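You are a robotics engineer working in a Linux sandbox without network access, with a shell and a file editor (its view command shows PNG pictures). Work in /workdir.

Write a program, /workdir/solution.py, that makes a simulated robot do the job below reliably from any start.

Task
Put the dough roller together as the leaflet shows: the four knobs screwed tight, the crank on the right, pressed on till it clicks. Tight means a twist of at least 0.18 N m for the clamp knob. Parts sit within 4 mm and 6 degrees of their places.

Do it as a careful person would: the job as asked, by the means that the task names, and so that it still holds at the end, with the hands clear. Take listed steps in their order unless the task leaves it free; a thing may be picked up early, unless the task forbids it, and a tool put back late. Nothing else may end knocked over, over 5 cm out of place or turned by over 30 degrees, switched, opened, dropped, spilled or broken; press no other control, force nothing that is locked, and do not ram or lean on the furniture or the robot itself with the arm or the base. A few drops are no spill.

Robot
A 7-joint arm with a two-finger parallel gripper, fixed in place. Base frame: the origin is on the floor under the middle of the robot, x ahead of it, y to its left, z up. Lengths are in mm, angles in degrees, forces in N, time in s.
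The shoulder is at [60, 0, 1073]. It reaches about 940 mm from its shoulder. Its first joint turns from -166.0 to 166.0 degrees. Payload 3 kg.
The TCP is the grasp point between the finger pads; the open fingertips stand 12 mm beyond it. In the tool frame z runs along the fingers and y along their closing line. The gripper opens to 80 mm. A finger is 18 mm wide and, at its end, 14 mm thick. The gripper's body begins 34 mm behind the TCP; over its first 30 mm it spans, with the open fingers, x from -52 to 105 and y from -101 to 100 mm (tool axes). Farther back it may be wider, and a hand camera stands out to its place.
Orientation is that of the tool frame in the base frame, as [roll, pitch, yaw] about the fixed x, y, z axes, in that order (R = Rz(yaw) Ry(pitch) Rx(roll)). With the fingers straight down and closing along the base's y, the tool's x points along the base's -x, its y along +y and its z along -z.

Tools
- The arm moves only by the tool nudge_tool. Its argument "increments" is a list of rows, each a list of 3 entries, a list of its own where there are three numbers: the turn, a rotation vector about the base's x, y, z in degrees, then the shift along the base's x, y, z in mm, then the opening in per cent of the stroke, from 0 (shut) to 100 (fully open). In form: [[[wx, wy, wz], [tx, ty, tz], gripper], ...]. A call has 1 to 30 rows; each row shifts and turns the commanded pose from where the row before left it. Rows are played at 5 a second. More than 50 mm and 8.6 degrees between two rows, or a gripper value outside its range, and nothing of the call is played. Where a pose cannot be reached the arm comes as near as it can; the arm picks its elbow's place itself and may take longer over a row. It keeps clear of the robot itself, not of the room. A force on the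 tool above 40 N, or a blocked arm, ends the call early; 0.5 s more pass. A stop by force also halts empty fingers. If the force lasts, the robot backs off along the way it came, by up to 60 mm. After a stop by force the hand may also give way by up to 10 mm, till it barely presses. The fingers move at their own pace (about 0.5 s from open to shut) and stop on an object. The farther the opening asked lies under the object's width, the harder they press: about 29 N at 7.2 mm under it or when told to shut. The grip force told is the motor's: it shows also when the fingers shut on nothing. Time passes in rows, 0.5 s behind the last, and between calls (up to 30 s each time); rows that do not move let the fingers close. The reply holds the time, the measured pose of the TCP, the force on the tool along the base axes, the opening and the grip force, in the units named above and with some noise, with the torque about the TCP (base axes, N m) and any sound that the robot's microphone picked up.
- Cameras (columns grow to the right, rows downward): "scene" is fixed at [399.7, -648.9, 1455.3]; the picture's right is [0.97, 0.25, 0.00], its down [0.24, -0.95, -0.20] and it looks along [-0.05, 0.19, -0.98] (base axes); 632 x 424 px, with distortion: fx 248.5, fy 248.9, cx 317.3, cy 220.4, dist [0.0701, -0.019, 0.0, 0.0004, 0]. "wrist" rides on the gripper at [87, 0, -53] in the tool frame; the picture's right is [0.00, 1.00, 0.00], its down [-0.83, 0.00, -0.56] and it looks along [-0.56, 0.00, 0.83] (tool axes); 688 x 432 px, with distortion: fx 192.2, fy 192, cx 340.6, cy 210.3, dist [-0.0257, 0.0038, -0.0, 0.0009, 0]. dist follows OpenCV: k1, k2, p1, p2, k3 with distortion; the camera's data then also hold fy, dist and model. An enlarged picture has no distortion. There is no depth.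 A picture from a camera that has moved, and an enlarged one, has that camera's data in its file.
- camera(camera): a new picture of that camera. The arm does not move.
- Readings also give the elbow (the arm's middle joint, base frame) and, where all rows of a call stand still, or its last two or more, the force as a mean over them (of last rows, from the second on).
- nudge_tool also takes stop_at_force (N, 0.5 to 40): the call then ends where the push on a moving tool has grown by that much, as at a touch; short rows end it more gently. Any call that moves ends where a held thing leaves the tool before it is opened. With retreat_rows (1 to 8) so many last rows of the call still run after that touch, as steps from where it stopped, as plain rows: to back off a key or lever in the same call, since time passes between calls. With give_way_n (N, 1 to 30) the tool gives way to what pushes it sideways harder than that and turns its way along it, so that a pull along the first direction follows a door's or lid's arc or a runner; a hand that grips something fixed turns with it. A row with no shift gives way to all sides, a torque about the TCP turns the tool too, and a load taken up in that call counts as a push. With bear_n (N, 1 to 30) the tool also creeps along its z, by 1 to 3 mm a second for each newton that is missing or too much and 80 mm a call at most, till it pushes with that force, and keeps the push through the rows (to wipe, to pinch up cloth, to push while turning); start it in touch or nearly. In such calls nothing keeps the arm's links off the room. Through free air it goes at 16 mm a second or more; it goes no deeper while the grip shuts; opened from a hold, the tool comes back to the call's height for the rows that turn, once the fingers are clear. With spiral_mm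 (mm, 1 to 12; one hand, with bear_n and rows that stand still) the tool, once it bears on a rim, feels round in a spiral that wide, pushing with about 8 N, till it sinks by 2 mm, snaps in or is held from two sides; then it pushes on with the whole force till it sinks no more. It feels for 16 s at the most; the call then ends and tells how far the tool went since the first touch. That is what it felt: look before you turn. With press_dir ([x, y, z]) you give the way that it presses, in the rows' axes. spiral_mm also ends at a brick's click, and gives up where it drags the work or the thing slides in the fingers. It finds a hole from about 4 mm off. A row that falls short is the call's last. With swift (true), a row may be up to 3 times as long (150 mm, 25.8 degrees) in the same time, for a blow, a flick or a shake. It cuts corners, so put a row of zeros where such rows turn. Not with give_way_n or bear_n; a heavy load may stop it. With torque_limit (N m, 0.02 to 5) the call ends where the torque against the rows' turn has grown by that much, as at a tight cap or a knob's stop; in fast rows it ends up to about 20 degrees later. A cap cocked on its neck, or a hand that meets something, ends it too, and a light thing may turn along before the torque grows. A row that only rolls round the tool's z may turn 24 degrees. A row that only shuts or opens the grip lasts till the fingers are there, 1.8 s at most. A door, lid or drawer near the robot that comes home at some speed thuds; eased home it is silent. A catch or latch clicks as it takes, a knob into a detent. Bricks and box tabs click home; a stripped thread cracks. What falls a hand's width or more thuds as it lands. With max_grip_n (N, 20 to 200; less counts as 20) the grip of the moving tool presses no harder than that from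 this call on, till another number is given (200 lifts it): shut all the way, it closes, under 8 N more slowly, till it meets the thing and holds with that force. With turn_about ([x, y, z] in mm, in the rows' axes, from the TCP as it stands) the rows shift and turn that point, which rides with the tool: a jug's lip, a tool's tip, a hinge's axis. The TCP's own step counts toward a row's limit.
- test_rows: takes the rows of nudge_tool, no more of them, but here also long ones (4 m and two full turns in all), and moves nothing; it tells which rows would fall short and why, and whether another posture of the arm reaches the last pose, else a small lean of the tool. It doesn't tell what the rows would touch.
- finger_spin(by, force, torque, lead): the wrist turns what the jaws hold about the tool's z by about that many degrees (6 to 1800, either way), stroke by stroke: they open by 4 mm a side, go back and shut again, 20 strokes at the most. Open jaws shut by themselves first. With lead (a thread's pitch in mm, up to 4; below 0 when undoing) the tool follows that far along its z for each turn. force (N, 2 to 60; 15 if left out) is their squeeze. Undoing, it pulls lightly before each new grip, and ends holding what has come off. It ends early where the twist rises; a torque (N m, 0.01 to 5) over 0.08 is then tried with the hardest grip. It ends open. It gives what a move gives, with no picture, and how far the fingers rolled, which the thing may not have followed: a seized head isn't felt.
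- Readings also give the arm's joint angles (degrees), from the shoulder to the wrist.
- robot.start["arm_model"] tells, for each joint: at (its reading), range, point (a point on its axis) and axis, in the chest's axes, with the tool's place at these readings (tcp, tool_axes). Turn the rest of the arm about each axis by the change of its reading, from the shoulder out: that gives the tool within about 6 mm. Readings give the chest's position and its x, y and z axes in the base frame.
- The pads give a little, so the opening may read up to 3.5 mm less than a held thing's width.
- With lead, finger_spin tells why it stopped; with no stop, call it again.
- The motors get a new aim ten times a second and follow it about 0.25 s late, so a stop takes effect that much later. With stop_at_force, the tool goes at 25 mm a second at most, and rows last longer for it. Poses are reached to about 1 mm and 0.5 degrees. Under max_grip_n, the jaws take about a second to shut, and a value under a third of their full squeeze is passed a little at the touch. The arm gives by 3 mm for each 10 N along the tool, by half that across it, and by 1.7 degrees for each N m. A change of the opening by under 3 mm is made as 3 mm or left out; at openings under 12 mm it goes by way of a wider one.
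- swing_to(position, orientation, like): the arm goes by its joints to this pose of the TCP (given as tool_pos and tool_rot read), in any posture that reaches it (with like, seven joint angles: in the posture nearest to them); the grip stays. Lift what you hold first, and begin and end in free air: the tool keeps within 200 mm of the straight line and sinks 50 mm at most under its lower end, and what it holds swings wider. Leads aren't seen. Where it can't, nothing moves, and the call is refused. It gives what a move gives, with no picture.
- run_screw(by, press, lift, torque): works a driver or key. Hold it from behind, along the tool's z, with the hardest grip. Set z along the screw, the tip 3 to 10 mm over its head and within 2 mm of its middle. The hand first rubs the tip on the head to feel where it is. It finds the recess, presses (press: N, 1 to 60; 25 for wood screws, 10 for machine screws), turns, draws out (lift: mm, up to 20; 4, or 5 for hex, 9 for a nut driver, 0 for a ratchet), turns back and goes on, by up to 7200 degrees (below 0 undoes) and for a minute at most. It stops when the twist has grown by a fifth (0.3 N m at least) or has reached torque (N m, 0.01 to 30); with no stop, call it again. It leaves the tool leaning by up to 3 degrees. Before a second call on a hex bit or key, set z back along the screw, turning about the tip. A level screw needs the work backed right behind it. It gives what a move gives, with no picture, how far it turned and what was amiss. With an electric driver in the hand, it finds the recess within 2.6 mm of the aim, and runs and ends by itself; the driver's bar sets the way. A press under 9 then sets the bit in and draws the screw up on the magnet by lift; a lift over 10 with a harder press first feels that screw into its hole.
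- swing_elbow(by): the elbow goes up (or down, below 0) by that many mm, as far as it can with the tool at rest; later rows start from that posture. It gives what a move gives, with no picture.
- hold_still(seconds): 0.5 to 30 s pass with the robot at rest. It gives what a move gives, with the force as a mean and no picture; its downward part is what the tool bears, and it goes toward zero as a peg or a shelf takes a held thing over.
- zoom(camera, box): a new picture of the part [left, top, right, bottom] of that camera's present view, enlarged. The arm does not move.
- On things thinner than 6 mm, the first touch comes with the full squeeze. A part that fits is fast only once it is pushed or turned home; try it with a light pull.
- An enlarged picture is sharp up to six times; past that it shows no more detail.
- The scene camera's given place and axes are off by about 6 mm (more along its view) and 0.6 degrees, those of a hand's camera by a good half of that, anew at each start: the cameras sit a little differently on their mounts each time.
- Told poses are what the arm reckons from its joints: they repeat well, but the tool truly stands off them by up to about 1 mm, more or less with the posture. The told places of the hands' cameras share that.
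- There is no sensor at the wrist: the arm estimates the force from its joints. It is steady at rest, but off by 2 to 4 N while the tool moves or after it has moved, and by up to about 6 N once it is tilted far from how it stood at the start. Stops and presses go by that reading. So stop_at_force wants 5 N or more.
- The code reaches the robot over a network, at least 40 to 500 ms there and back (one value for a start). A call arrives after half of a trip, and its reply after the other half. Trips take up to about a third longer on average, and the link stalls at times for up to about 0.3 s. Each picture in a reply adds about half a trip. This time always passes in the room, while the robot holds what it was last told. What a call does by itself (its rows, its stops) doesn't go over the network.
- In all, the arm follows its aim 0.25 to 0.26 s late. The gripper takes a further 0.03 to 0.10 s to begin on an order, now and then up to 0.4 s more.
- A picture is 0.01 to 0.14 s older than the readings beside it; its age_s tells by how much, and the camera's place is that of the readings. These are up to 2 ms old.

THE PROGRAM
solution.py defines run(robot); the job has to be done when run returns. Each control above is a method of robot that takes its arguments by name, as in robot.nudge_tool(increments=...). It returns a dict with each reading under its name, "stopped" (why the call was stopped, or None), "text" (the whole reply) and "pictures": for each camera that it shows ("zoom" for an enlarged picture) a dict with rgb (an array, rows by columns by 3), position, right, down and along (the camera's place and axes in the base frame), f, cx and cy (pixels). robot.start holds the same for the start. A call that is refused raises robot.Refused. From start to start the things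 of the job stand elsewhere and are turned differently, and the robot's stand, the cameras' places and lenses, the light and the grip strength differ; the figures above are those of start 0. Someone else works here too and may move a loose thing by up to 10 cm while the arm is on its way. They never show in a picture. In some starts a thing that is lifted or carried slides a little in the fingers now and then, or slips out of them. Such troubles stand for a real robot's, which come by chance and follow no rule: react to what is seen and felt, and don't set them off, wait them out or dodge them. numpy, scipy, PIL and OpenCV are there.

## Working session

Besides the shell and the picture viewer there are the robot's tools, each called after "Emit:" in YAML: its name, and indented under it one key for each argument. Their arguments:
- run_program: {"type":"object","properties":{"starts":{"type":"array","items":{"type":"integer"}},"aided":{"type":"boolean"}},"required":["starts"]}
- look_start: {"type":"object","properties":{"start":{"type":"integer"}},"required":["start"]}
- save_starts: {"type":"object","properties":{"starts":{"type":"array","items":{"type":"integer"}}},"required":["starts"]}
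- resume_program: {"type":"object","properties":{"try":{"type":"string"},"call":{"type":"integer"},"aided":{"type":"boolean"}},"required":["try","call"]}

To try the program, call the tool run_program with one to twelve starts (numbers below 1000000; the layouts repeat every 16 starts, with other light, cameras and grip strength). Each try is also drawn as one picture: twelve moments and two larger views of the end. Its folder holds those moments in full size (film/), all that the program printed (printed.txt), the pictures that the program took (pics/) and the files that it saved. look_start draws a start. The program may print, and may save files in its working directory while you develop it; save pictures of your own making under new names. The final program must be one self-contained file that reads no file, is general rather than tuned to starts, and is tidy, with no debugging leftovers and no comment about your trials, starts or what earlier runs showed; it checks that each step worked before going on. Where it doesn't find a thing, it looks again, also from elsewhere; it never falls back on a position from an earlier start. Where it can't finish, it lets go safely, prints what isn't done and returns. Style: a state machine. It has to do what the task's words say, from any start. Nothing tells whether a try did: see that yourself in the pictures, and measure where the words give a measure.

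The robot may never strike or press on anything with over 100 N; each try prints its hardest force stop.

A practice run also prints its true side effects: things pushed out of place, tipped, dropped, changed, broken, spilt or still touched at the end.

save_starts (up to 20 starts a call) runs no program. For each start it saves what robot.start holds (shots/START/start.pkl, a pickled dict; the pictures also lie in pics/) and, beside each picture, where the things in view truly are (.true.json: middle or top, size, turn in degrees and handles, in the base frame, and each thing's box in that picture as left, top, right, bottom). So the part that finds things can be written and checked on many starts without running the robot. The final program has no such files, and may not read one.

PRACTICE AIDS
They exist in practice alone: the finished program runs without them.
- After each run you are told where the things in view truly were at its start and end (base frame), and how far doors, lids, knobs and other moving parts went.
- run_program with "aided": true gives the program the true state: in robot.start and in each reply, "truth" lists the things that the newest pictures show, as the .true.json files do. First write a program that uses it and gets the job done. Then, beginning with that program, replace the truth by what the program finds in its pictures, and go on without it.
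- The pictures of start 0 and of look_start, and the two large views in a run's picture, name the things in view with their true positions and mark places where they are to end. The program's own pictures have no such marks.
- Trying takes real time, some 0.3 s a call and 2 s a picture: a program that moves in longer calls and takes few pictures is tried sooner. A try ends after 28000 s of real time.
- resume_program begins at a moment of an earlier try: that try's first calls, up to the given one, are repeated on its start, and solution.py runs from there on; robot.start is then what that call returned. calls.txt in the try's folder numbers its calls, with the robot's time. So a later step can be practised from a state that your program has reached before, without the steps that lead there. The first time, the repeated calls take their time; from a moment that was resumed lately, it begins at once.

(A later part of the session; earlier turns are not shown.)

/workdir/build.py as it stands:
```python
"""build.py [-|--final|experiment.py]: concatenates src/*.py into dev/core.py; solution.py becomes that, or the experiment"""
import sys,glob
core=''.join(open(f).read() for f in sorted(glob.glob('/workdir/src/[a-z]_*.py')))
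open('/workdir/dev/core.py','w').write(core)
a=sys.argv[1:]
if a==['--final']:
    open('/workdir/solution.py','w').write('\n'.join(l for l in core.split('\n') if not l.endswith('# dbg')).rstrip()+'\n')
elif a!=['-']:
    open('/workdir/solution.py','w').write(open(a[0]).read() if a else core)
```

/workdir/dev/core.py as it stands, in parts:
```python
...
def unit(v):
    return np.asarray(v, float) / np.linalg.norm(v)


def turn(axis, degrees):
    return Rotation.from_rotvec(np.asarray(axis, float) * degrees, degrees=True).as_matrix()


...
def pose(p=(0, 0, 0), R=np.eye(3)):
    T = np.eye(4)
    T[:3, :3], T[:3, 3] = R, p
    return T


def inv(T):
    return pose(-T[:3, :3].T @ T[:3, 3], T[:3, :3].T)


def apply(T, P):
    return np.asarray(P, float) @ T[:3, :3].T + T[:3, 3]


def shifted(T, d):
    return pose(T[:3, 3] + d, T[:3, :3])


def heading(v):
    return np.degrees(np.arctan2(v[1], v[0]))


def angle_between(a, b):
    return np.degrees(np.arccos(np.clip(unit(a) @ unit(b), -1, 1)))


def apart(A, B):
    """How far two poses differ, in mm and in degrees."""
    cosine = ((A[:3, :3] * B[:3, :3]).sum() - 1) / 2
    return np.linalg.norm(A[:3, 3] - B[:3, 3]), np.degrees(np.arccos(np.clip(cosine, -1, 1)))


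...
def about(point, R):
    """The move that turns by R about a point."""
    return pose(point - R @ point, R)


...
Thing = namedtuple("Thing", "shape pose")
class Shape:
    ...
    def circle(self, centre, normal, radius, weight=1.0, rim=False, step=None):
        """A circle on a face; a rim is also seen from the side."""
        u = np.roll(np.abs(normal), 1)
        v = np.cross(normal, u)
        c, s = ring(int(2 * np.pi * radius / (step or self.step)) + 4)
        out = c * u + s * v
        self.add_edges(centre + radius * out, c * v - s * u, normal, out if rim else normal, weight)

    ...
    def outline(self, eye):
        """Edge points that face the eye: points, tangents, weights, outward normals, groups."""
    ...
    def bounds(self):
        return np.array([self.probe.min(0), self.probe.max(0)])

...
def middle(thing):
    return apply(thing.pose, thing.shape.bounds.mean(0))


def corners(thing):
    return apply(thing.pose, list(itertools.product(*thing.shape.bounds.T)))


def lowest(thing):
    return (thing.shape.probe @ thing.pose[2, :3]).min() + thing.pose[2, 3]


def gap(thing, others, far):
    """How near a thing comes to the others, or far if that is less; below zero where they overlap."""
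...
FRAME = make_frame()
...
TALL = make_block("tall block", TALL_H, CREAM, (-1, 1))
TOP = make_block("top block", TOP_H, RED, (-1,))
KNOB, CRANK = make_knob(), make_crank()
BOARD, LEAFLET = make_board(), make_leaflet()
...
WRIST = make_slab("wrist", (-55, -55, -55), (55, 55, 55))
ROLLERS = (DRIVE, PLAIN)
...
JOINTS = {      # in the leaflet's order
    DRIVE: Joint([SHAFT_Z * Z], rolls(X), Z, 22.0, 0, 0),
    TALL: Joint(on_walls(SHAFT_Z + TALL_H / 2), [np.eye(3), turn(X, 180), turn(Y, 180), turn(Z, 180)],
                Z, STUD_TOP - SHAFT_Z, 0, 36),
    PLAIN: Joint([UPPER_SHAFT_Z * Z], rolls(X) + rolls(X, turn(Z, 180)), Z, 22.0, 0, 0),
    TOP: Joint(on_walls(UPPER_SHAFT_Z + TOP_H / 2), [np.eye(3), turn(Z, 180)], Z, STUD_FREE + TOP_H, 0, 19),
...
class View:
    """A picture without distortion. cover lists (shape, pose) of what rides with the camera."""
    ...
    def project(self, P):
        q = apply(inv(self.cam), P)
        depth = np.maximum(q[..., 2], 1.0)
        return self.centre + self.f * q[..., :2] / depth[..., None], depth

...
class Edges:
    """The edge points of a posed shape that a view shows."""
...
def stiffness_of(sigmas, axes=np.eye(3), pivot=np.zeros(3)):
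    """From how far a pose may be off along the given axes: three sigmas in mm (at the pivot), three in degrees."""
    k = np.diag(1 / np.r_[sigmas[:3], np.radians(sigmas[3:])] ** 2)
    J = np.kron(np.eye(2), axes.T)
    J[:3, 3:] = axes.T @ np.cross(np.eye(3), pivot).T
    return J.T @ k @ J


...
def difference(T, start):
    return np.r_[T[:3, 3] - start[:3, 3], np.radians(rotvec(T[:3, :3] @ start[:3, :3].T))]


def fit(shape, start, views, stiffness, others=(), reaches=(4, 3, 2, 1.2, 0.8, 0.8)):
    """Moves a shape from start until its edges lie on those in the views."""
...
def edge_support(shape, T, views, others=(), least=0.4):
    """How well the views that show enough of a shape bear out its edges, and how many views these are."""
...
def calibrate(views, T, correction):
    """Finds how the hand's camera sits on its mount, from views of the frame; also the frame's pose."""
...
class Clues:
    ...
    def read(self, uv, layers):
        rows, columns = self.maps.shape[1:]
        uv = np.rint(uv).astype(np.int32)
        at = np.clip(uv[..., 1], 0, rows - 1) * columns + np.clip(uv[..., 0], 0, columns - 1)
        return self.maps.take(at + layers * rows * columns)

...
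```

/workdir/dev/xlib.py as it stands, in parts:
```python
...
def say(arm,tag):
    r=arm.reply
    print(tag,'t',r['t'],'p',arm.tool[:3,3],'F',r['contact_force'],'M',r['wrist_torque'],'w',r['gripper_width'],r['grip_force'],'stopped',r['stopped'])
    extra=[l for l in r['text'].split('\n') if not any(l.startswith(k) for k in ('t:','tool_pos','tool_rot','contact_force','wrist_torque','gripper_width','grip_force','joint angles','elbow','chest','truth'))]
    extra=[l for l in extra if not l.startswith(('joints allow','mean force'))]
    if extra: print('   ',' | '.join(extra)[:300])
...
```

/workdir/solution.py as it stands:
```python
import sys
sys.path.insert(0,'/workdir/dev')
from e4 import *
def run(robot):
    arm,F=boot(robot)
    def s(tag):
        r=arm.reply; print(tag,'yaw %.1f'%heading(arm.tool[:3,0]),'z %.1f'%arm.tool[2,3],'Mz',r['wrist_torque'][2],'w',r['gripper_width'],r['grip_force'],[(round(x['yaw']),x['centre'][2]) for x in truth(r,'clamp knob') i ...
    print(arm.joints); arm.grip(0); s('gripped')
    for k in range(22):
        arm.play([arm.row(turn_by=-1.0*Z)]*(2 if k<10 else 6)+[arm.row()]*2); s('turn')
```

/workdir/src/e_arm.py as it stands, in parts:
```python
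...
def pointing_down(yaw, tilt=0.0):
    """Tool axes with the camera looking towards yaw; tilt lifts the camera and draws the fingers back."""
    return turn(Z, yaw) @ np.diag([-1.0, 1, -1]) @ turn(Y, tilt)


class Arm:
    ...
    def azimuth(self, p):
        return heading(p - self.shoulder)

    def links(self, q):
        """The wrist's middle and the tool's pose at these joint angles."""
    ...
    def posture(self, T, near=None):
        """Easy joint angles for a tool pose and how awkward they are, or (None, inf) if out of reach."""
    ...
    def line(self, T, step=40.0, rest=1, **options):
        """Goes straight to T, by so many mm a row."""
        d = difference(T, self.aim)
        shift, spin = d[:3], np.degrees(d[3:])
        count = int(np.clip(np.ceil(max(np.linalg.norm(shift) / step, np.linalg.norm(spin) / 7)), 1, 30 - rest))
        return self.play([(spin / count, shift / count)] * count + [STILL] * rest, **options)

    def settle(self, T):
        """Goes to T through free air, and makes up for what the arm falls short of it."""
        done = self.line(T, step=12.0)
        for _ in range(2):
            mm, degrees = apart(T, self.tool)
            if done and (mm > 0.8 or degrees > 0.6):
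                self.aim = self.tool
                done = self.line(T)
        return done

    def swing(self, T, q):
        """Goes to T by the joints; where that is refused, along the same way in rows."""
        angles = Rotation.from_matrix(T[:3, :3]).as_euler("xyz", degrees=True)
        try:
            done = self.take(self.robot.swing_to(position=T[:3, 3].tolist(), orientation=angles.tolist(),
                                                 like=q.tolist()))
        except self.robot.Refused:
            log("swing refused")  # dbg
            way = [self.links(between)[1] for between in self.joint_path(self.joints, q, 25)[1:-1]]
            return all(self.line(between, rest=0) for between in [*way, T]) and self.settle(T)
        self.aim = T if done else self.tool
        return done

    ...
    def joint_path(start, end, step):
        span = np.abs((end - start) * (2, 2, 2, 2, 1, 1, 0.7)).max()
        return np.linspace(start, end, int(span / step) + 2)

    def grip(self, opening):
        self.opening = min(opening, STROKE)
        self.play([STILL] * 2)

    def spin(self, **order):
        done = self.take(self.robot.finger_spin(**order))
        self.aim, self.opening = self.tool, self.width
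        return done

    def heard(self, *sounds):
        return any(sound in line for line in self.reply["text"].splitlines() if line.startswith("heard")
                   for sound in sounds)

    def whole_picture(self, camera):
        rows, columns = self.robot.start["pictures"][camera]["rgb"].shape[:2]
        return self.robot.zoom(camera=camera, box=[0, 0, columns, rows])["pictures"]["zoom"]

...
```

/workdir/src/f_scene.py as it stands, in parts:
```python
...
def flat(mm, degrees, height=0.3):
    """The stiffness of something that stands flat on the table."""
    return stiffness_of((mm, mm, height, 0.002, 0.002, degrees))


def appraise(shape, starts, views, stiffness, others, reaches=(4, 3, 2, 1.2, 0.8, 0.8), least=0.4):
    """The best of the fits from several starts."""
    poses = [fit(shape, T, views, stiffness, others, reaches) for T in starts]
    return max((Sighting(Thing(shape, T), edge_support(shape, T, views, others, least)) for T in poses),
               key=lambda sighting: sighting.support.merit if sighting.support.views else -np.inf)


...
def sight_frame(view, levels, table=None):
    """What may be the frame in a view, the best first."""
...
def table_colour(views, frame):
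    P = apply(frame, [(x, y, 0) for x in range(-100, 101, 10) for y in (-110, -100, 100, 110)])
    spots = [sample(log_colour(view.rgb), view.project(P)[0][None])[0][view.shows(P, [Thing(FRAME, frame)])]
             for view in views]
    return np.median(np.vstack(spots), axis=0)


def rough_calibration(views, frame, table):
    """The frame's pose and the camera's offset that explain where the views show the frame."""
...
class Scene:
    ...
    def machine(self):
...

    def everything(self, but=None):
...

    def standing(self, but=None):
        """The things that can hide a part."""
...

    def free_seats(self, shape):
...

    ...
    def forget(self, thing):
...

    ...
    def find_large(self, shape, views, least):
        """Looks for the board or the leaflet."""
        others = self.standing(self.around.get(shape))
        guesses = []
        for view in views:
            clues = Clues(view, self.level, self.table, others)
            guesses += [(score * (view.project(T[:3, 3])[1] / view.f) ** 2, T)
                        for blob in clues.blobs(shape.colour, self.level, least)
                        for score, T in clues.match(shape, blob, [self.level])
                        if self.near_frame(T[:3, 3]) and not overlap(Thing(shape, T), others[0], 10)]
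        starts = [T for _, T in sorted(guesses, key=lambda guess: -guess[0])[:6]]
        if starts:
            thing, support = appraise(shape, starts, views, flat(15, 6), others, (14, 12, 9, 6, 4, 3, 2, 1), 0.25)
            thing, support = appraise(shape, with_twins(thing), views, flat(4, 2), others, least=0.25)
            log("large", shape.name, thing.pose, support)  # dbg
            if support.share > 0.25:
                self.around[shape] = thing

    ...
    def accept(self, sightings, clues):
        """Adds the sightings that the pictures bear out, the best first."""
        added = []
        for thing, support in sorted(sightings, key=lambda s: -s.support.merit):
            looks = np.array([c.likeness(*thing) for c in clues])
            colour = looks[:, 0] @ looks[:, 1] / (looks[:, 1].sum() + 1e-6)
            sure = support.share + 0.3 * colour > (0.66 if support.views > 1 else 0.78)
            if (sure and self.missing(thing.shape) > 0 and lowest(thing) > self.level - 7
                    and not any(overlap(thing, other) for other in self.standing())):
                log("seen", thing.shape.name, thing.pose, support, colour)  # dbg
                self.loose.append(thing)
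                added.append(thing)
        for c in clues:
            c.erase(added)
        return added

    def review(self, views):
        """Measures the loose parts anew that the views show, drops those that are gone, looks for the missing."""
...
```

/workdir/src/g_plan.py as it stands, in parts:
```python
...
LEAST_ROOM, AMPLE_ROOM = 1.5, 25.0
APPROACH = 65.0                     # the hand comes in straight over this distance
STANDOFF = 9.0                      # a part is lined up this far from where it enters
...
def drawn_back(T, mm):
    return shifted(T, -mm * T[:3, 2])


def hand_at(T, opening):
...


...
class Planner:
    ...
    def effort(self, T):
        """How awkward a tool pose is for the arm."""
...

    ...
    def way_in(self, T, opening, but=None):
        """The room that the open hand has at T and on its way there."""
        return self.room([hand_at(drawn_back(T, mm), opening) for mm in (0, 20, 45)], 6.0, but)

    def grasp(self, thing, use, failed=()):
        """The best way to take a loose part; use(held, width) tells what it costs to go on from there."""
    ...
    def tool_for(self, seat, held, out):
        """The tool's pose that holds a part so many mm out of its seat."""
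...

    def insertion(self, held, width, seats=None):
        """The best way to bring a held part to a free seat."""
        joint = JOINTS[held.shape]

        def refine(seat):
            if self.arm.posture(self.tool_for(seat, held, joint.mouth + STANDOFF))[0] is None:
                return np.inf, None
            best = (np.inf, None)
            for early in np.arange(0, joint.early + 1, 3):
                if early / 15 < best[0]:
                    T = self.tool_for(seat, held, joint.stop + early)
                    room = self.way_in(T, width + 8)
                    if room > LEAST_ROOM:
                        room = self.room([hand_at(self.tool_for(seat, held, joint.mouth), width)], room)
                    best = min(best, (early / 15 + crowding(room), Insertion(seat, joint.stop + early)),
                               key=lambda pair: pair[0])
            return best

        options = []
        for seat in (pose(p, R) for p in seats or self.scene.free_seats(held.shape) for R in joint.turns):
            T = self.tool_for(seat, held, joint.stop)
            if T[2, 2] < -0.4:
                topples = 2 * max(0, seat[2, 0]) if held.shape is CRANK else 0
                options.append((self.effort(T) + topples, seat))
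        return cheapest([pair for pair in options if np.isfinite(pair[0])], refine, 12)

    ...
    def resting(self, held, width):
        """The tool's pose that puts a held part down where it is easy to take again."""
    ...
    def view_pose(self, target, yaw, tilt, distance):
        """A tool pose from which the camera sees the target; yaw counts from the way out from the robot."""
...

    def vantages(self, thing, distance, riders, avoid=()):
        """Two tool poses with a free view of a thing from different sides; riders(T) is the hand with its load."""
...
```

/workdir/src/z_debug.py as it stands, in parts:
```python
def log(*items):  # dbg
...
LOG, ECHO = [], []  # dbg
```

```bash
cd /workdir && sed -i 's/for mm in (0, 20, 45)\], 6.0, but)/for mm in (0, 18, 40, APPROACH)], 6.0, but)/' src/g_plan.py && cat > src/h_pilot.py <<'E'


# --------------------------------------------------------------------------
# Moving about the table
# --------------------------------------------------------------------------

class Setback(Exception):
    """A step didn't work."""


class Pilot:
    """Moves the hand and its load without touching anything, and looks at things."""

    def __init__(self, arm, scene):
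        self.arm, self.scene, self.plan = arm, scene, Planner(arm, scene)
        self.held, self.width = None, 0.0       # the load in the tool's axes, and how wide it is where it is held
        self.lost = None                        # where a part was last known to be
        self.visited = []                       # vantages taken for the present part

    def load(self):
        return [self.held] if self.held else []

    def riders(self, T, q=None):
        """What moves with the tool, if that stands at T and the joints at q."""
        things = [hand_at(T, self.arm.width)] + [Thing(shape, T @ inside) for shape, inside in self.load()]
        return things if q is None else things + [Thing(WRIST, pose(self.arm.links(q)[0]))]

    def holding(self):
        return self.arm.width > max(self.width - 6, self.width / 6)

    def check_load(self):
        if self.held and not self.holding():
            self.lost, self.held = self.riders(self.arm.tool)[1], None
            raise Setback(f"the {self.lost.shape.name} has slipped out of the fingers")

    def ensure(self, done):
        """To be called on each move through free air."""
        self.check_load()
        if not done:
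            raise Setback(f"a move was stopped: {self.arm.reply['stopped']}")

    def route(self, T):
        """The lowest swing to T that is free: its start and end, raised as needed, and the joints at its end."""
        arm, routes = self.arm, []
        goal = arm.posture(T)[0]
        for rise in (0, 40, 80, 130, 190, 260, 340) if goal is not None else ():
            height = min(arm.tool[2, 3], T[2, 3]) + rise
            start, end = (shifted(U, max(0, height - U[2, 3]) * Z) for U in (arm.tool, T))
            first = arm.posture(start, arm.joints)[0] if height > arm.tool[2, 3] else arm.joints
            last = arm.posture(end, goal)[0]
            if first is not None and last is not None:
                room = AMPLE_ROOM
                for q in arm.joint_path(first, last, 5):
                    room = self.plan.room(self.riders(arm.links(q)[1], q), room)
                routes.append((room, start, end, last))
                if room >= AMPLE_ROOM:
                    break
        room, *route = max(routes, key=lambda r: r[0], default=(0,))
        if room < 8:
            raise Setback("there is no free way")
        return route

    def travel(self, T):
        arm = self.arm
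        if np.any(np.greater(apart(T, arm.tool), (30, 6))):
            start, end, q = self.route(T)
            log("  route up", start[2, 3] - arm.tool[2, 3], "down", end[2, 3] - T[2, 3], "to", T)  # dbg
            if start[2, 3] > arm.tool[2, 3] + 1:
                self.ensure(arm.line(start, rest=0))
            self.ensure(arm.swing(end, q))
        self.ensure(arm.line(T, step=25.0))

    def back_off(self, far=APPROACH):
        """Draws the hand out of a tight place by the freest way."""
        T = self.arm.tool
        way = max((-T[:3, 2], Z, unit(Z - T[:3, 2])), key=lambda way: round(
            self.plan.room([thing for mm in (8, 16, 28, 45) for thing in self.riders(shifted(T, mm * way))], 3.0)))
        self.ensure(self.arm.line(shifted(T, far * way), step=10.0, rest=0))

    def look(self, thing, margin):
        return self.arm.look(corners(thing), margin, self.load())

    def look_round(self, thing, distance, margin):
        """Two views of a thing from different sides."""
        views = []
        for T in self.plan.vantages(thing, distance, self.riders, self.visited):
            self.travel(T)
            self.visited.append(T)
            views.append(self.look(thing, margin))
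        if not views:
            raise Setback(f"there is no view of the {thing.shape.name}")
        return views

    def station(self, aside, tilt):
        """Goes high above the table, so many mm to the side of the frame; gives the line that it overlooks."""
        arm, ahead = self.arm, self.scene.frame[:3, 3] - self.arm.shoulder
        radius = np.linalg.norm(ahead[:2])
        yaw = heading(ahead) + np.degrees(aside / radius)
        R, out = pointing_down(yaw, tilt), turn(Z, yaw) @ X
        under = np.r_[arm.shoulder[:2], self.scene.level] + radius * out
        self.travel(pose(under + 30 * out + 390 * Z - R @ arm.mount[:3, 3], R))
        return under + np.outer((-200, 360), out)

    def overview(self, asides):
        """Views of the whole table, from the nearer end to the other."""
        if np.cross(self.scene.frame[:3, 3] - self.arm.shoulder, self.arm.tool[:3, 3] - self.arm.shoulder)[2] > 0:
            asides = asides[::-1]
        return [self.arm.look(self.station(aside, 10), 0, self.load()) for aside in asides]

    def circle_frame(self):
        """Views of the frame from all round."""
        frame, views = self.scene.machine()[0], []
        for yaw, tilt in ((90, 15), (90, -20), (0, -25), (-90, -20), (-90, 15)):
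            T = self.plan.view_pose(frame.pose[:3, 3] + 50 * Z, yaw, tilt, 280)
            q = self.arm.posture(T)[0]
            if q is not None and self.plan.room(self.riders(T, q), AMPLE_ROOM) > 10:
                self.travel(T)
                views.append(self.look(frame, 30))
        return views

    def measure_load(self, view):
        """Finds how the part sits in the fingers; it may have slid or turned between them."""
        shape, tool = self.held.shape, view.tool
        (x, y, z), tcp, T = tool[:3, :3].T, tool[:3, 3], tool @ self.held.pose
        wobble = 4 if shape is CRANK else 0.8
        stiffness = stiffness_of((3, 0.5, 3, wobble, 7, wobble), tool[:3, :3], tcp - T[:3, 3])
        view.cover, others = view.cover[:1], self.scene.standing()
        slid = [shifted(about(tcp, turn(y, angle)) @ T, slide) for angle in (0, -7, 7, -15, 15)
                for slide in (0 * z, 5 * z, -4 * x, 4 * x)]
        same, other = (appraise(shape, starts, [view], stiffness, others, least=0.15) for starts in (slid[:1], slid))
        thing, support = other if other.support.share > same.support.share + 0.04 else same
        log("  in hand", same.support, other.support, "moved", difference(inv(tool) @ thing.pose, self.held.pose) * np.repeat((1, 57.3), 3), "w", self.arm.width, truly(thing))  # dbg
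        view.cover.append(thing)
        if support.share < 0.25:
            shot("hand", view, [thing])  # dbg
            raise Setback(f"the {shape.name} isn't seen in the fingers")
        self.held = Thing(shape, inv(tool) @ thing.pose)

    def let_go(self):
        self.arm.grip(self.width + 8)
        part, self.held = self.riders(self.arm.tool)[1], None
        return part
E
cat > src/i_job.py <<'E'


# --------------------------------------------------------------------------
# The job
# --------------------------------------------------------------------------

TOUCH = 9.0                 # N at which a careful move stops
CLICK_FORCE = 28.0
TIGHT = 0.26                # N m asked of a knob, with a reserve over the 0.18 that it needs
THREAD_PITCH = 1.25
MAX_SETBACKS = 10           # for one part
STATIONS = (-340, -170, 0, 170, 340)


class Job:
    """A state machine. Each state does one step, checks it and returns the next state, or raises a Setback."""

    def __init__(self, robot):
        self.robot, self.arm = robot, Arm(robot)
        self.scene = self.pilot = self.plan = None
        self.shape = None           # the kind of part that is to be fitted next
        self.part = None            # the one that was chosen
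        self.grasp = self.insertion = None
        self.views = []             # of the chosen part
        self.failed = []            # tool poses at which taking it didn't work
        self.slack = []             # knobs that are on their studs but not tight yet
        self.setbacks = self.regrips = 0

    def run(self):
        state = self.find_frame
        while state:
            log("STATE", state.__name__, self.arm.reply["t"], cpu())  # dbg
            try:
                state = state()
            except (Setback, self.robot.Refused) as setback:
                print(f"Setback: {setback}")
                log("SETBACK", setback)  # dbg
                self.setbacks += 1
                if state == self.give_up:
                    break
                state = self.recover if self.scene and self.setbacks < MAX_SETBACKS else self.give_up
        print(self.report())

    def report(self):
        if not self.scene:
            return "Not done: the frame wasn't found."
        open_steps = [f"{len(self.scene.free_seats(shape))} x {shape.name} to fit"
                      for shape in JOINTS if self.scene.free_seats(shape)]
        open_steps += [f"{len(self.slack)} x knob to tighten"] * bool(self.slack)
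        return "Not done: " + ", ".join(open_steps) + "." if open_steps else "The dough roller is assembled."

    # ---- finding things

    def find_frame(self):
        """Looks down at where the scene camera suggests the frame, else along an arc around the robot."""
        arm = self.arm
        levels = arm.shoulder[2] + np.arange(-420, -170, 40)
        spots = [s.thing.pose[:3, 3] for s in sight_frame(View(arm.whole_picture("scene")), levels)[:2]]
        spots += [arm.shoulder + 540 * turn(Z, arm.azimuth(arm.tool[:3, 3]) + angle) @ X
                  for angle in (0, 40, 80, -40, -80)]
        height = max(arm.tool[2, 3], arm.shoulder[2])
        for spot in spots:
            T = pose((*spot[:2], height), pointing_down(arm.azimuth(spot), 15))
            q = arm.posture(T)[0]
            if q is not None and arm.swing(T, q):
                view = arm.look()
                for frame, support in sight_frame(view, levels)[:1]:
                    log("frame", frame.pose, support, truly(frame))  # dbg
                    if support.share > 0.4:
                        self.scene = Scene(frame.pose, table_colour([view], frame.pose))
                        self.pilot = Pilot(arm, self.scene)
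                        self.plan = self.pilot.plan
                        return self.survey
        return self.give_up

    def survey(self):
        """Finds the leaflet, measures the frame and the camera's mount, and then finds the parts."""
        arm, scene, pilot = self.arm, self.scene, self.pilot
        for aside in (0, 170, -170):
            pilot.station(aside, -25)
            scene.find_large(LEAFLET, [arm.look(), View(arm.whole_picture("scene"))], 15000)
            if LEAFLET in scene.around:
                break
        far, near = pilot.overview(STATIONS), pilot.circle_frame()
        frame, correction = rough_calibration(near, scene.frame, scene.table)
        frame, correction = calibrate(near + far, frame, arm.correction @ correction)
        support = edge_support(FRAME, frame, near)
        log("calibrated", frame, correction, support, truly(Thing(FRAME, frame)))  # dbg
        if support.share < 0.5 or support.views < 2:
            self.setbacks += 3
            return self.find_frame if self.setbacks < MAX_SETBACKS else self.give_up
        scene.frame, scene.table, arm.correction = frame, table_colour(near, frame), correction
        scene.review(far)
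        scene.find_large(BOARD, far, 12000)
        for k, view in enumerate(far): shot("far", view, scene.everything())  # dbg
        return self.next_step

    def next_step(self):
        if self.slack:
            return self.tighten
        self.shape = next((shape for shape in JOINTS if self.scene.free_seats(shape)), None)
        if not self.shape:
            return self.final_check
        return self.choose if self.candidates() else self.search

    def candidates(self):
        return [thing for thing in self.scene.loose if thing.shape is self.shape]

    def search(self):
        """Looks where the part was last known to be, then over the whole table, then around the larger things."""
        scene, pilot = self.scene, self.pilot
        looks = [lambda: pilot.overview(STATIONS), pilot.circle_frame,
                 *(functools.partial(pilot.look_round, scene.around[shape], 300, 60)
                   for shape in (BOARD, CRADLE) if shape in scene.around),
                 lambda: pilot.overview((-560, -450, -255, -85, 85, 255, 450, 560))]
        if pilot.lost:
            below = Thing(pilot.lost.shape, shifted(pilot.lost.pose, (scene.level - lowest(pilot.lost)) * Z))
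            looks.insert(0, lambda: pilot.look_round(below, 300, 130))
        for look in looks:
            views = look()
            scene.review(views)
            for view in views: shot("search", view, scene.everything())  # dbg
            if self.candidates():
                return self.choose
        self.setbacks += 3
        raise Setback(f"no {self.shape.name} is to be seen")

    def choose(self):
        """Takes a close look at the freest part of the kind needed, and plans how to take it."""
        scene, plan = self.scene, self.plan

        def promise(thing):
            tried = sum(np.linalg.norm(T[:3, 3] - middle(thing)) < 45 for T in self.failed)
            return gap(thing, scene.standing(thing), 30.0) - 40 * tried

        self.pilot.lost = rough = max(self.candidates(), key=promise)
        self.views = self.pilot.look_round(rough, 210, 55)
        scene.review(self.views)
        for view in self.views: shot("near", view, scene.everything())  # dbg
        self.part = min(self.candidates(), key=lambda t: np.linalg.norm(middle(t) - middle(rough)), default=None)
        if not self.part or np.linalg.norm(middle(self.part) - middle(rough)) > 25:
            raise Setback(f"the {self.shape.name} isn't where it was seen")
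        cost, self.grasp = plan.grasp(self.part, plan.insertion, self.failed)
        if not self.grasp and self.regrips < 4:
            cost, self.grasp = plan.grasp(self.part, plan.easing, self.failed)
        if not self.grasp:
            self.failed.append(self.part.pose)
            raise Setback(f"there is no way to take the {self.shape.name}")
        log("  grasp", cost, self.grasp.grip.tool, self.grasp.grip.width, self.grasp.opening)  # dbg
        return self.pick

    # ---- taking a part

    def pick(self):
        arm, scene, pilot = self.arm, self.scene, self.pilot
        (shape, seen), (grip, opening) = self.part, self.grasp
        arm.grip(opening)
        pilot.travel(drawn_back(seen @ grip.tool, APPROACH))
        view, others = pilot.look(self.part, 15), scene.standing(self.part)
        now, support = appraise(shape, [seen], [view], stiffness_of((2, 2, 1, 2, 2, 3)), others, least=0.15)
        log("  last look", support, apart(now.pose, seen), truly(self.part))  # dbg
        shot("last", view, [self.part])  # dbg
        if support.share < 0.3 or np.linalg.norm(middle(now) - middle(self.part)) > 3:
            raise Setback(f"the {shape.name} has moved")
        T = fit(shape, seen, [view, *self.views], stiffness_of((1, 1, 1, 1, 1, 1)), others, (1.2, 0.8)) @ grip.tool
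        self.failed.append(T)
        pilot.ensure(arm.line(drawn_back(T, 30), step=20.0, rest=0))
        arm.glide(T, TOUCH)
        off = apply(inv(T), arm.tool[:3, 3])
        if np.linalg.norm(off) > 3:
            raise Setback(f"the fingers met something at the {shape.name}")
        arm.grip(0)
        log("  gripped", off, arm.width, "of", grip.width)  # dbg
        if not -4 < arm.width - grip.width < 2.5:
            arm.grip(opening)
            raise Setback(f"the fingers didn't close on the {shape.name}")
        scene.forget(self.part)
        pilot.held, pilot.width = Thing(shape, shifted(inv(grip.tool), -off * (1, 0, 1))), grip.width
        return self.lift

    def lift(self):
        arm, pilot = self.arm, self.pilot
        start = arm.aim
        pilot.ensure(arm.line(shifted(start, 20 * Z), step=5.0, rest=0, stop_at_force=20))
        pilot.ensure(arm.line(shifted(start, 60 * Z), step=15.0))
        return self.carry

    def carry(self):
        """Sees how the part sits in the fingers, and brings it near its place."""
        arm, pilot, plan = self.arm, self.pilot, self.plan
        view = pilot.look(pilot.riders(arm.tool)[1], 15)
        pilot.measure_load(view)
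        shot("held", view, view.cover[1:])  # dbg
        cost, self.insertion = plan.insertion(pilot.held, pilot.width)
        if not self.insertion:
            return self.put_down
        log("  insertion", cost, *self.insertion)  # dbg
        out = JOINTS[self.shape].mouth + STANDOFF
        pilot.travel(plan.tool_for(self.insertion.seat, pilot.held, out + 10))
        return self.align

    def put_down(self):
        """Puts the part down in a free place, so that it can be taken in another way."""
        arm, pilot = self.arm, self.pilot
        self.regrips += 1
        for _ in range(2):
            T = self.plan.resting(pilot.held, pilot.width)[1]
            if T is None:
                raise Setback(f"there is no place to put the {self.shape.name} down")
            pilot.travel(shifted(T, 35 * Z))
            before = pilot.held
            pilot.measure_load(pilot.look(pilot.riders(arm.tool)[1], 15))
            if apart(pilot.held.pose, before.pose)[1] < 4:
                break
        arm.line(shifted(arm.aim, -40 * Z), step=3.0, stop_at_force=6)
        pilot.check_load()
        self.scene.loose.append(pilot.let_go())
        pilot.back_off()
        return self.next_step

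    # ---- fitting it

    def align(self):
        """Lines the part up with its place, looking at both until they agree."""
        arm, scene, pilot, plan = self.arm, self.scene, self.pilot, self.plan
        joint = JOINTS[self.shape]
        for _ in range(5):
            seat = self.insertion.seat
            pilot.travel(plan.tool_for(seat, pilot.held, joint.mouth + STANDOFF))
            part = pilot.riders(arm.tool)[1]
            view = arm.look(np.vstack([corners(part), apply(scene.frame, seat[:3, 3])]), 25, pilot.load())
            pilot.measure_load(view)
            frame, support = appraise(FRAME, [scene.frame], [view], flat(0.6, 0.2, 0.3), scene.standing()[1:],
                                      (2, 1.5, 1, 0.8), least=0.0)
            log("  frame", support, difference(frame.pose, scene.frame)[:3])  # dbg
            shot("align", view, [*scene.machine(), view.cover[1]])  # dbg
            if support.share < 0.2:
                return self.refind_frame
            self.insertion = plan.insertion(pilot.held, pilot.width, [seat[:3, 3]])[1]
            if not self.insertion:
                raise Setback(f"the {self.shape.name} has turned in the fingers")
            mm, degrees = apart(plan.tool_for(self.insertion.seat, pilot.held, joint.mouth + STANDOFF), arm.tool)
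            if mm < 2.5 and degrees < 2:
                return self.insert
        raise Setback(f"the {self.shape.name} doesn't stay still in the fingers")

    def how_far_out(self):
        seat = self.scene.frame @ self.insertion.seat
        way = self.scene.frame[:3, :3] @ JOINTS[self.shape].way
        return ((self.arm.tool @ self.pilot.held.pose)[:3, 3] - seat[:3, 3]) @ way

    def insert(self):
        arm, pilot, joint = self.arm, self.pilot, JOINTS[self.shape]
        seat, depth = self.insertion
        tool_at = functools.partial(self.plan.tool_for, seat, pilot.held)
        pilot.ensure(arm.line(tool_at(joint.mouth + STANDOFF), rest=0))
        arm.glide(tool_at(max(joint.mouth - 8, depth - 2.5)), TOUCH, step=2.0)
        pilot.check_load()
        log("  entered", self.how_far_out() - joint.mouth, arm.reply["contact_force"], arm.reply["stopped"])  # dbg
        if arm.reply["stopped"] and self.how_far_out() > joint.mouth - 4 and self.shape is not KNOB:
            self.withdraw(f"the {self.shape.name} didn't go in")
        if self.shape is KNOB:
            return self.try_thread
        if self.shape is CRANK:
            return self.click_on
        arm.line(shifted(arm.aim, (depth - 1.5 - self.how_far_out()) * Z), step=5.0, stop_at_force=TOUCH + 3)
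        pilot.check_load()
        log("  down", self.how_far_out(), "of", depth, arm.reply["contact_force"], arm.reply["stopped"])  # dbg
        if self.shape in ROLLERS and self.how_far_out() > 3.5:
            self.withdraw(f"the {self.shape.name} didn't sink into its bearings")
        return self.release

    def withdraw(self, reason):
        """Takes the part back out of its place and calls that a setback."""
        joint = JOINTS[self.shape]
        far = joint.mouth + STANDOFF - self.how_far_out()
        self.arm.line(shifted(self.arm.tool, far * self.scene.frame[:3, :3] @ joint.way), step=4.0)
        self.pilot.check_load()
        raise Setback(reason)

    def holds_on(self):
        """Tries with a light pull whether the part is fast."""
        arm, start = self.arm, self.arm.tool
        way = self.scene.frame[:3, :3] @ JOINTS[self.shape].way
        arm.aim = start
        arm.line(shifted(start, 6 * way), step=1.0, stop_at_force=7)
        fast = bool(arm.reply["stopped"])
        log("  pull", fast, (arm.tool - start)[:3, 3] @ way, arm.reply["contact_force"])  # dbg
        if fast:
            arm.line(start, rest=0)
        self.pilot.check_load()
        return fast

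    def try_thread(self):
        joint = JOINTS[KNOB]
        out = self.how_far_out()
        if out > joint.mouth + 2.5 or not self.ease() or not self.holds_on():
            self.withdraw("the knob didn't catch the thread")
        self.pilot.let_go()
        self.slack.append(self.insertion.seat[:3, 3])
        self.scene.fitted.append(Thing(KNOB, shifted(self.insertion.seat, joint.stop * Z)))
        return self.tighten

    def ease(self):
        return True

    def click_on(self):
        arm = self.arm
        way = self.scene.frame[:3, :3] @ JOINTS[CRANK].way
        for _ in range(6):
            free = arm.line(shifted(arm.aim, -4 * way), step=2.0, stop_at_force=CLICK_FORCE)
            log("  push", self.how_far_out(), arm.reply["contact_force"], arm.reply["stopped"], arm.heard("snap", "click"))  # dbg
            if arm.heard("snap", "click"):
                return self.release
            self.pilot.check_load()
            if not free or np.dot(arm.reply["contact_force"], way) > CLICK_FORCE:
                break
        self.withdraw("the crank didn't click")

    def release(self):
        part = self.pilot.lost = self.pilot.let_go()
        self.scene.loose.append(part)
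        try:
            self.pilot.back_off()
        finally:
            self.scene.forget(part)
        return self.check

    def examine(self, shape, seat, views):
        """A part at or near its seat: the sighting and its offset in the frame's axes."""
        scene, joint = self.scene, JOINTS[shape]
        others = [thing for thing in scene.standing() if thing.shape is not shape
                  or np.linalg.norm(thing.pose[:3, 3] - apply(scene.frame, seat[:3, 3])) > 20]
        if shape is CRANK:
            starts = [pose(seat[:3, 3], R) for R in joint.turns]
        elif shape in ROLLERS:
            starts = [seat] + [shifted(seat, (0, y, 6)) for y in (-14, -7, 7, 14)]
        else:
            starts = [shifted(seat, out * Z) for out in np.arange(0, joint.mouth + 3, 3.5)]
        stiffness = stiffness_of((2, 2, 3, 10 if shape is CRANK else 3, 2, 2), scene.frame[:3, :3])
        sighting = appraise(shape, [scene.frame @ T for T in starts], views, stiffness, others, least=0.2)
        T = inv(scene.frame) @ sighting.thing.pose
        axis = (X if shape in ROLLERS else Z)
        log("  examined", shape.name, sighting.support, T[:3, 3] - seat[:3, 3], angle_between(T[:3, :3] @ axis, seat[:3, :3] @ axis), truly(sighting.thing))  # dbg
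        for view in views: shot("check", view, [*others, sighting.thing])  # dbg
        return sighting, T[:3, 3] - seat[:3, 3], angle_between(T[:3, :3] @ axis, seat[:3, :3] @ axis)

    def check(self):
        """Looks whether the part sits in its place."""
        scene, seat = self.scene, self.insertion.seat
        expected = Thing(self.shape, scene.frame @ shifted(seat, self.insertion.depth * JOINTS[self.shape].way))
        scene.loose.append(expected)
        try:
            views = self.pilot.look_round(expected, 210, 40)
        finally:
            scene.forget(expected)
        (self.part, support), off, degrees = self.examine(self.shape, seat, views)
        if support.share < 0.35:
            raise Setback(f"the {self.shape.name} isn't in its place")
        if np.all(np.abs(off) < (3.5, 2.5, 2.5)) and degrees < 5:
            return self.done(inv(scene.frame) @ self.part.pose if self.shape is CRANK else seat)
        if self.shape in (TALL, TOP) and np.linalg.norm(off[:2]) < 4 and self.regrips < 3:
            return self.press
        scene.loose.append(self.part)
        raise Setback(f"the {self.shape.name} sits badly")

    def done(self, seat):
        if seat is not None:
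            self.scene.fitted.append(Thing(self.shape, seat))
        self.setbacks = self.regrips = 0
        self.failed, self.pilot.visited, self.pilot.lost = [], [], None
        return self.next_step

    def press(self):
        """Pushes a block that sticks on the studs home with the shut fingertips."""
        arm, scene, pilot = self.arm, self.scene, self.pilot
        self.regrips += 1
        seat = self.insertion.seat[:3, 3]
        tip = apply(scene.frame, seat + (4 * np.sign(seat[0]), 0, self.shape.bounds[1, 2] + 12))
        T = min((pose(tip, pointing_down(heading(scene.frame[:3, 1]) + yaw)) for yaw in (0, 180)),
                key=self.plan.effort)
        above = self.part.pose[2, 3] - apply(scene.frame, seat)[2] + 15
        arm.grip(0)
        scene.loose.append(self.part)
        try:
            pilot.travel(shifted(T, above * Z))
        finally:
            scene.forget(self.part)
        arm.line(shifted(T, -2 * Z), step=3.0, stop_at_force=15)
        pilot.ensure(arm.line(shifted(T, (above + 40) * Z), step=20.0, rest=0))
        self.insertion = self.insertion._replace(depth=0)
        return self.check

    def tighten(self):
        """Takes the knob squarely from above and screws it down until the twist is reached twice."""
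        arm, scene, pilot = self.arm, self.scene, self.pilot
        self.shape, seat = KNOB, self.slack[0]
        index = min(range(len(scene.fitted)), key=lambda k: np.linalg.norm(scene.fitted[k].pose[:3, 3] - seat))
        point = apply(scene.frame, scene.fitted[index].pose[:3, 3] + 6 * Z)
        T = min((pose(point, pointing_down(heading(-arm.tool[:3, 0]) + yaw)) for yaw in range(0, 360, 30)),
                key=lambda T: self.plan.effort(T) + apart(T, arm.tool)[1] / 20)
        if np.any(np.greater(apart(T, arm.tool), (5, 6))):
            pilot.back_off()
            arm.grip(38)
            pilot.travel(drawn_back(T, 40))
        if not arm.glide(T, TOUCH):
            raise Setback("the fingers met something at the knob")
        reached = 0
        for _ in range(5):
            arm.spin(by=1800 if not reached else 90, force=20, torque=TIGHT - 0.03 * reached, lead=THREAD_PITCH)
            log("  spun", arm.reply.get("fingers rolled"), arm.tool[2, 3] - point[2], arm.reply["stopped"], [l for l in arm.reply["text"].splitlines() if "heard" in l])  # dbg
            reached = reached + 1 if "twist" in (arm.reply["stopped"] or "") else 0
            if reached == 2:
                break
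        pilot.ensure(arm.line(drawn_back(arm.tool, 45), step=15.0, rest=0))
        views = pilot.look_round(scene.machine()[index + 1], 190, 30)
        (knob, support), off, _ = self.examine(KNOB, pose(seat), views)
        if support.share < 0.3:
            pilot.lost = scene.machine()[index + 1]
            del scene.fitted[index], self.slack[0]
            raise Setback("the knob isn't on its stud")
        scene.fitted[index] = Thing(KNOB, pose(seat + max(0, off[2]) * Z))
        if reached < 2 or off[2] > 2:
            raise Setback("the knob isn't tight")
        del self.slack[0]
        return self.done(None)

    # ---- the end, good or bad

    def refind_frame(self):
        """Measures the frame anew after it wasn't seen where it should be."""
        scene, pilot = self.scene, self.pilot
        raise Setback("the frame isn't where it was")

    def final_check(self):
        self.pilot.station(0, 10)
        return None

    def recover(self):
        """Gets clear after a setback and takes the work up again."""
        pilot = self.pilot
        self.arm.aim = self.arm.tool
        pilot.check_load()
        if pilot.held:
            pilot.ensure(self.arm.line(shifted(self.arm.tool, 15 * Z), step=5.0))
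            return self.put_down if self.setbacks % 4 == 0 else self.carry
        if self.plan.room(pilot.riders(self.arm.tool), AMPLE_ROOM) < AMPLE_ROOM:
            pilot.back_off()
        return self.next_step if BOARD in self.scene.around or self.scene.loose or self.scene.fitted else self.survey

    def give_up(self):
        """Puts down what it holds and takes the hand away."""
        if self.pilot:
            self.arm.aim = self.arm.tool
            if self.pilot.held and self.pilot.holding():
                self.put_down()
            self.pilot.held = None
            self.pilot.back_off()
            self.pilot.station(0, 10)
        return None


def run(robot):
    Job(robot).run()
E
python3 - <<'E'
p='/workdir/src/e_arm.py'; s=open(p).read()
a=s.index("    def settle(self, T):"); b=s.index("    def swing(self, T, q):")
s=s[:a]+'''    def glide(self, T, force, step=4.0):
        """Goes straight to T until a touch; after the first third it makes up for how far it has strayed sideways."""
        way = T[:3, 3] - self.aim[:3, 3]
        if np.linalg.norm(way) > 6:
            if not self.line(shifted(T, -0.65 * way), step, stop_at_force=force):
                return False
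            error = self.aim[:3, 3] - self.tool[:3, 3]
            log("  strayed", error, apart(self.aim, self.tool)[1])  # dbg
            T = shifted(T, np.clip(error - unit(way) * (error @ unit(way)), -1, 1))
        return self.line(T, step, stop_at_force=force)

'''+s[b:]
s=s.replace("return all(self.line(between, rest=0) for between in [*way, T]) and self.settle(T)","return all(self.line(between, rest=0) for between in [*way, T])")
open(p,'w').write(s)
E
cat >> src/z_debug.py <<'E'
def cpu():  # dbg
    import time  # dbg
    return "cpu %.0f wall %.0f" % (time.process_time() - T0[0], time.time() - T0[1])  # dbg
import time; T0 = (time.process_time(), time.time())  # dbg
TRUTH, SHOTS = [[]], [0]  # dbg
NAMES = {"frame": "roller frame", "tall block": "tall bearing block", "top block": "top bearing block", "knob": "clamp knob", "board": "parts board"}  # dbg
def truly(thing):  # dbg
    c = apply(thing.pose, {"frame": (0, 0, 72), "drive roller": (9, 0, 0), "crank": (27, 0, 36), "board": (0, 0, 11), "leaflet": (0, 0, 133)}.get(thing.shape.name, (0, 0, 0)))  # dbg
    L = [c - x["centre"] for x in TRUTH[0] if x["name"] == NAMES.get(thing.shape.name, thing.shape.name)]  # dbg
    return "err(%.1f %.1f %.1f)" % tuple(min(L, key=np.linalg.norm)) if L else ""  # dbg
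def shot(tag, view, things):  # dbg
    if not ECHO: return  # dbg
    im = view.rgb[..., ::-1].copy()  # dbg
    for t in things:  # dbg
        if t.shape is CRADLE: continue  # dbg
        for uv in Edges(view, *t, [o for o in things if o is not t and o.shape not in (BOARD, CRADLE)]).uv if not any(t is c for c in view.cover) else view.project(apply(t.pose, t.shape.outline(apply(inv(t.pose), view.eye))[:, :3]))[0]:  # dbg
            cv2.circle(im, tuple(np.round(np.clip(uv, -99, 999) * 16).astype(int)), 12, (0, 255, 0), -1, cv2.LINE_AA, 4)  # dbg
    SHOTS[0] += 1; cv2.imwrite("s%03d_%s.jpg" % (SHOTS[0], tag), im); log("    shot", SHOTS[0], tag)  # dbg
def run(robot, plain=run):  # dbg
    class Tap:  # dbg
        start, Refused = robot.start, robot.Refused  # dbg
        def __getattr__(self, name):  # dbg
            def call(**kw):  # dbg
                reply = getattr(robot, name)(**kw)  # dbg
                t = reply.get("truth")  # dbg
                if t and reply.get("pictures"): TRUTH[0] = t.get("things", t) if isinstance(t, dict) else t  # dbg
                for l in reply["text"].splitlines():  # dbg
                    if l.startswith("heard"): log("  HEARD", l)  # dbg
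                return reply  # dbg
            return call  # dbg
    ECHO.append(open("log.txt", "w"))  # dbg
    plain(Tap())  # dbg
    print(cpu())  # dbg
E
sed -i 's/log("seen", thing.shape.name, thing.pose, support, colour)/log("  seen", thing.shape.name, thing.pose, support, colour, truly(thing))/; s/log("large", shape.name, thing.pose, support)/log("  large", shape.name, thing.pose, support, truly(thing))/' src/f_scene.py
python3 build.py && python3 -c "import solution" && python3 -m pyflakes solution.py 2>&1 | head
```

```text
python3.13: No module named pyflakes
```

Emit:
run_program:
  starts: [21,16]
  aided: true

```text
start 21: the program ran to its end; ended at 1442 s after 607 calls; force stops 1, the hardest at 40 N; side effects: none; picture: runs/021_start21/film.png
truly, at the start (base frame, mm): roller frame middle [620.0, -30.0, 812.0], turned -97.0 degrees; drive roller middle [595.0, 193.0, 768.0], turned -82.0 degrees; plain roller middle [574.0, 271.0, 768.0], turned -82.0 degrees; tall bearing block middle [697.0, -266.0, 769.0], turned -95.0 degrees; top bearing block middle [556.0, -296.0, 758.0], turned -82.0 degrees; tall bearing block middle [658.0, -377.0, 769.0], turned 33.0 degrees; top bearing block middle [618.0, -267.0, 758.0], turned -176.0 degrees; clamp knob middle [509.0, -350.0, 758.0], turned 3.0 degrees; clamp knob middle [515.0, -440.0, 758.0], turned -90.0 degrees; clamp knob middle [573.0, -386.0, 758.0], turned -90.0 degrees; clamp knob middle [625.0, -454.0, 758.0], turned 33.0 degrees; crank middle [720.0, -443.0, 756.0], turned -121.0 degrees; parts board middle [610.0, -360.0, 751.0], turned -90.0 degrees
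truly, at the end (base frame, mm): roller frame middle [619.0, -31.0, 812.0], turned -96.0 degrees; drive roller middle [618.0, -38.0, 815.0], turned -6.0 degrees; plain roller middle [619.0, -30.0, 857.0], turned 173.0 degrees; tall bearing block middle [609.0, -118.0, 836.0], turned -96.0 degrees; top bearing block middle [629.0, 57.0, 867.0], turned 84.0 degrees; tall bearing block middle [629.0, 57.0, 836.0], turned -96.0 degrees; top bearing block middle [609.0, -118.0, 867.0], turned 83.0 degrees; clamp knob middle [656.0, 54.0, 887.0], turned -60.0 degrees; clamp knob middle [582.0, -115.0, 887.0], turned 89.0 degrees; clamp knob middle [636.0, -121.0, 887.0], turned -97.0 degrees; clamp knob middle [602.0, 60.0, 887.0], turned -49.0 degrees; crank middle [607.0, -168.0, 788.0], turned -6.0 degrees; leaflet middle [978.0, -88.0, 873.0], turned -90.0 degrees; roller cradle middle [590.0, 233.0, 747.0], turned -82.0 degrees
Setback: the knob didn't catch the thread
Setback: the knob didn't catch the thread
Setback: the knob didn't catch the thread
Setback: the knob didn't catch the thread
Setback: the knob didn't catch the thread
Setback: the knob didn't catch the thread
Setback: the knob didn't catch the thread
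Setback: the knob didn't catch the thread
Setback: the frame isn't where it was
Setback: the knob didn't catch the thread
The dough roller is assembled.
cpu 118 wall 2235

start 16: the program ran to its end; ended at 1510 s after 642 calls; force stops 0; side effects: none; picture: runs/021_start16/film.png
truly, at the start (base frame, mm): roller frame middle [440.0, -440.0, 812.0], turned -34.0 degrees; drive roller middle [698.0, -292.0, 768.0], turned -124.0 degrees; plain roller middle [735.0, -221.0, 768.0], turned -124.0 degrees; tall bearing block middle [345.0, -602.0, 769.0], turned 80.0 degrees; top bearing block middle [274.0, -528.0, 758.0], turned -141.0 degrees; tall bearing block middle [352.0, -728.0, 769.0], turned 115.0 degrees; top bearing block middle [225.0, -552.0, 758.0], turned -105.0 degrees; clamp knob middle [197.0, -602.0, 758.0], turned -135.0 degrees; clamp knob middle [159.0, -640.0, 758.0], turned -135.0 degrees; clamp knob middle [273.0, -651.0, 758.0], turned -180.0 degrees; clamp knob middle [200.0, -681.0, 758.0], turned -135.0 degrees; crank middle [241.0, -718.0, 759.0], turned 149.0 degrees; parts board middle [283.0, -651.0, 751.0], turned -135.0 degrees
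truly, at the end (base frame, mm): roller frame middle [440.0, -440.0, 812.0], turned -34.0 degrees; drive roller middle [446.0, -444.0, 815.0], turned 56.0 degrees; plain roller middle [440.0, -440.0, 857.0], turned 56.0 degrees; tall bearing block middle [367.0, -391.0, 836.0], turned 146.0 degrees; top bearing block middle [512.0, -489.0, 867.0], turned 146.0 degrees; tall bearing block middle [512.0, -489.0, 836.0], turned -34.0 degrees; top bearing block middle [366.0, -391.0, 867.0], turned -34.0 degrees; clamp knob middle [352.0, -413.0, 887.0], turned 89.0 degrees; clamp knob middle [528.0, -466.0, 887.0], turned 142.0 degrees; clamp knob middle [382.0, -368.0, 887.0], turned -165.0 degrees; clamp knob middle [498.0, -511.0, 887.0], turned 70.0 degrees; crank middle [556.0, -514.0, 788.0], turned 56.0 degrees; leaflet middle [841.0, -607.0, 873.0], turned -135.0 degrees; parts board middle [283.0, -650.0, 751.0], turned -135.0 degrees
truly, parts that move: kitchen light switch slides from 0 (shut) to 4 (open) mm: -0 at the start, -0 to -0 on the way, -0 at the end
Setback: the knob didn't catch the thread
Setback: the knob didn't catch the thread
Setback: the knob didn't catch the thread
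Setback: the knob didn't catch the thread
Setback: the knob didn't catch the thread
Setback: the knob didn't catch the thread
Setback: the knob didn't catch the thread
Setback: the knob didn't catch the thread
Setback: the crank has slipped out of the fingers
solution.py:1665: UserWarning: Gimbal lock detected. Setting third angle to zero since it is not possible to uniquely determine all angles.
  log("  grasp", cost, self.grasp.grip.tool, self.grasp.grip.width, self.grasp.opening)  # dbg
Setback: the crank has slipped out of the fingers
Setback: the crank has slipped out of the fingers
The dough roller is assembled.
cpu 128 wall 2383
```

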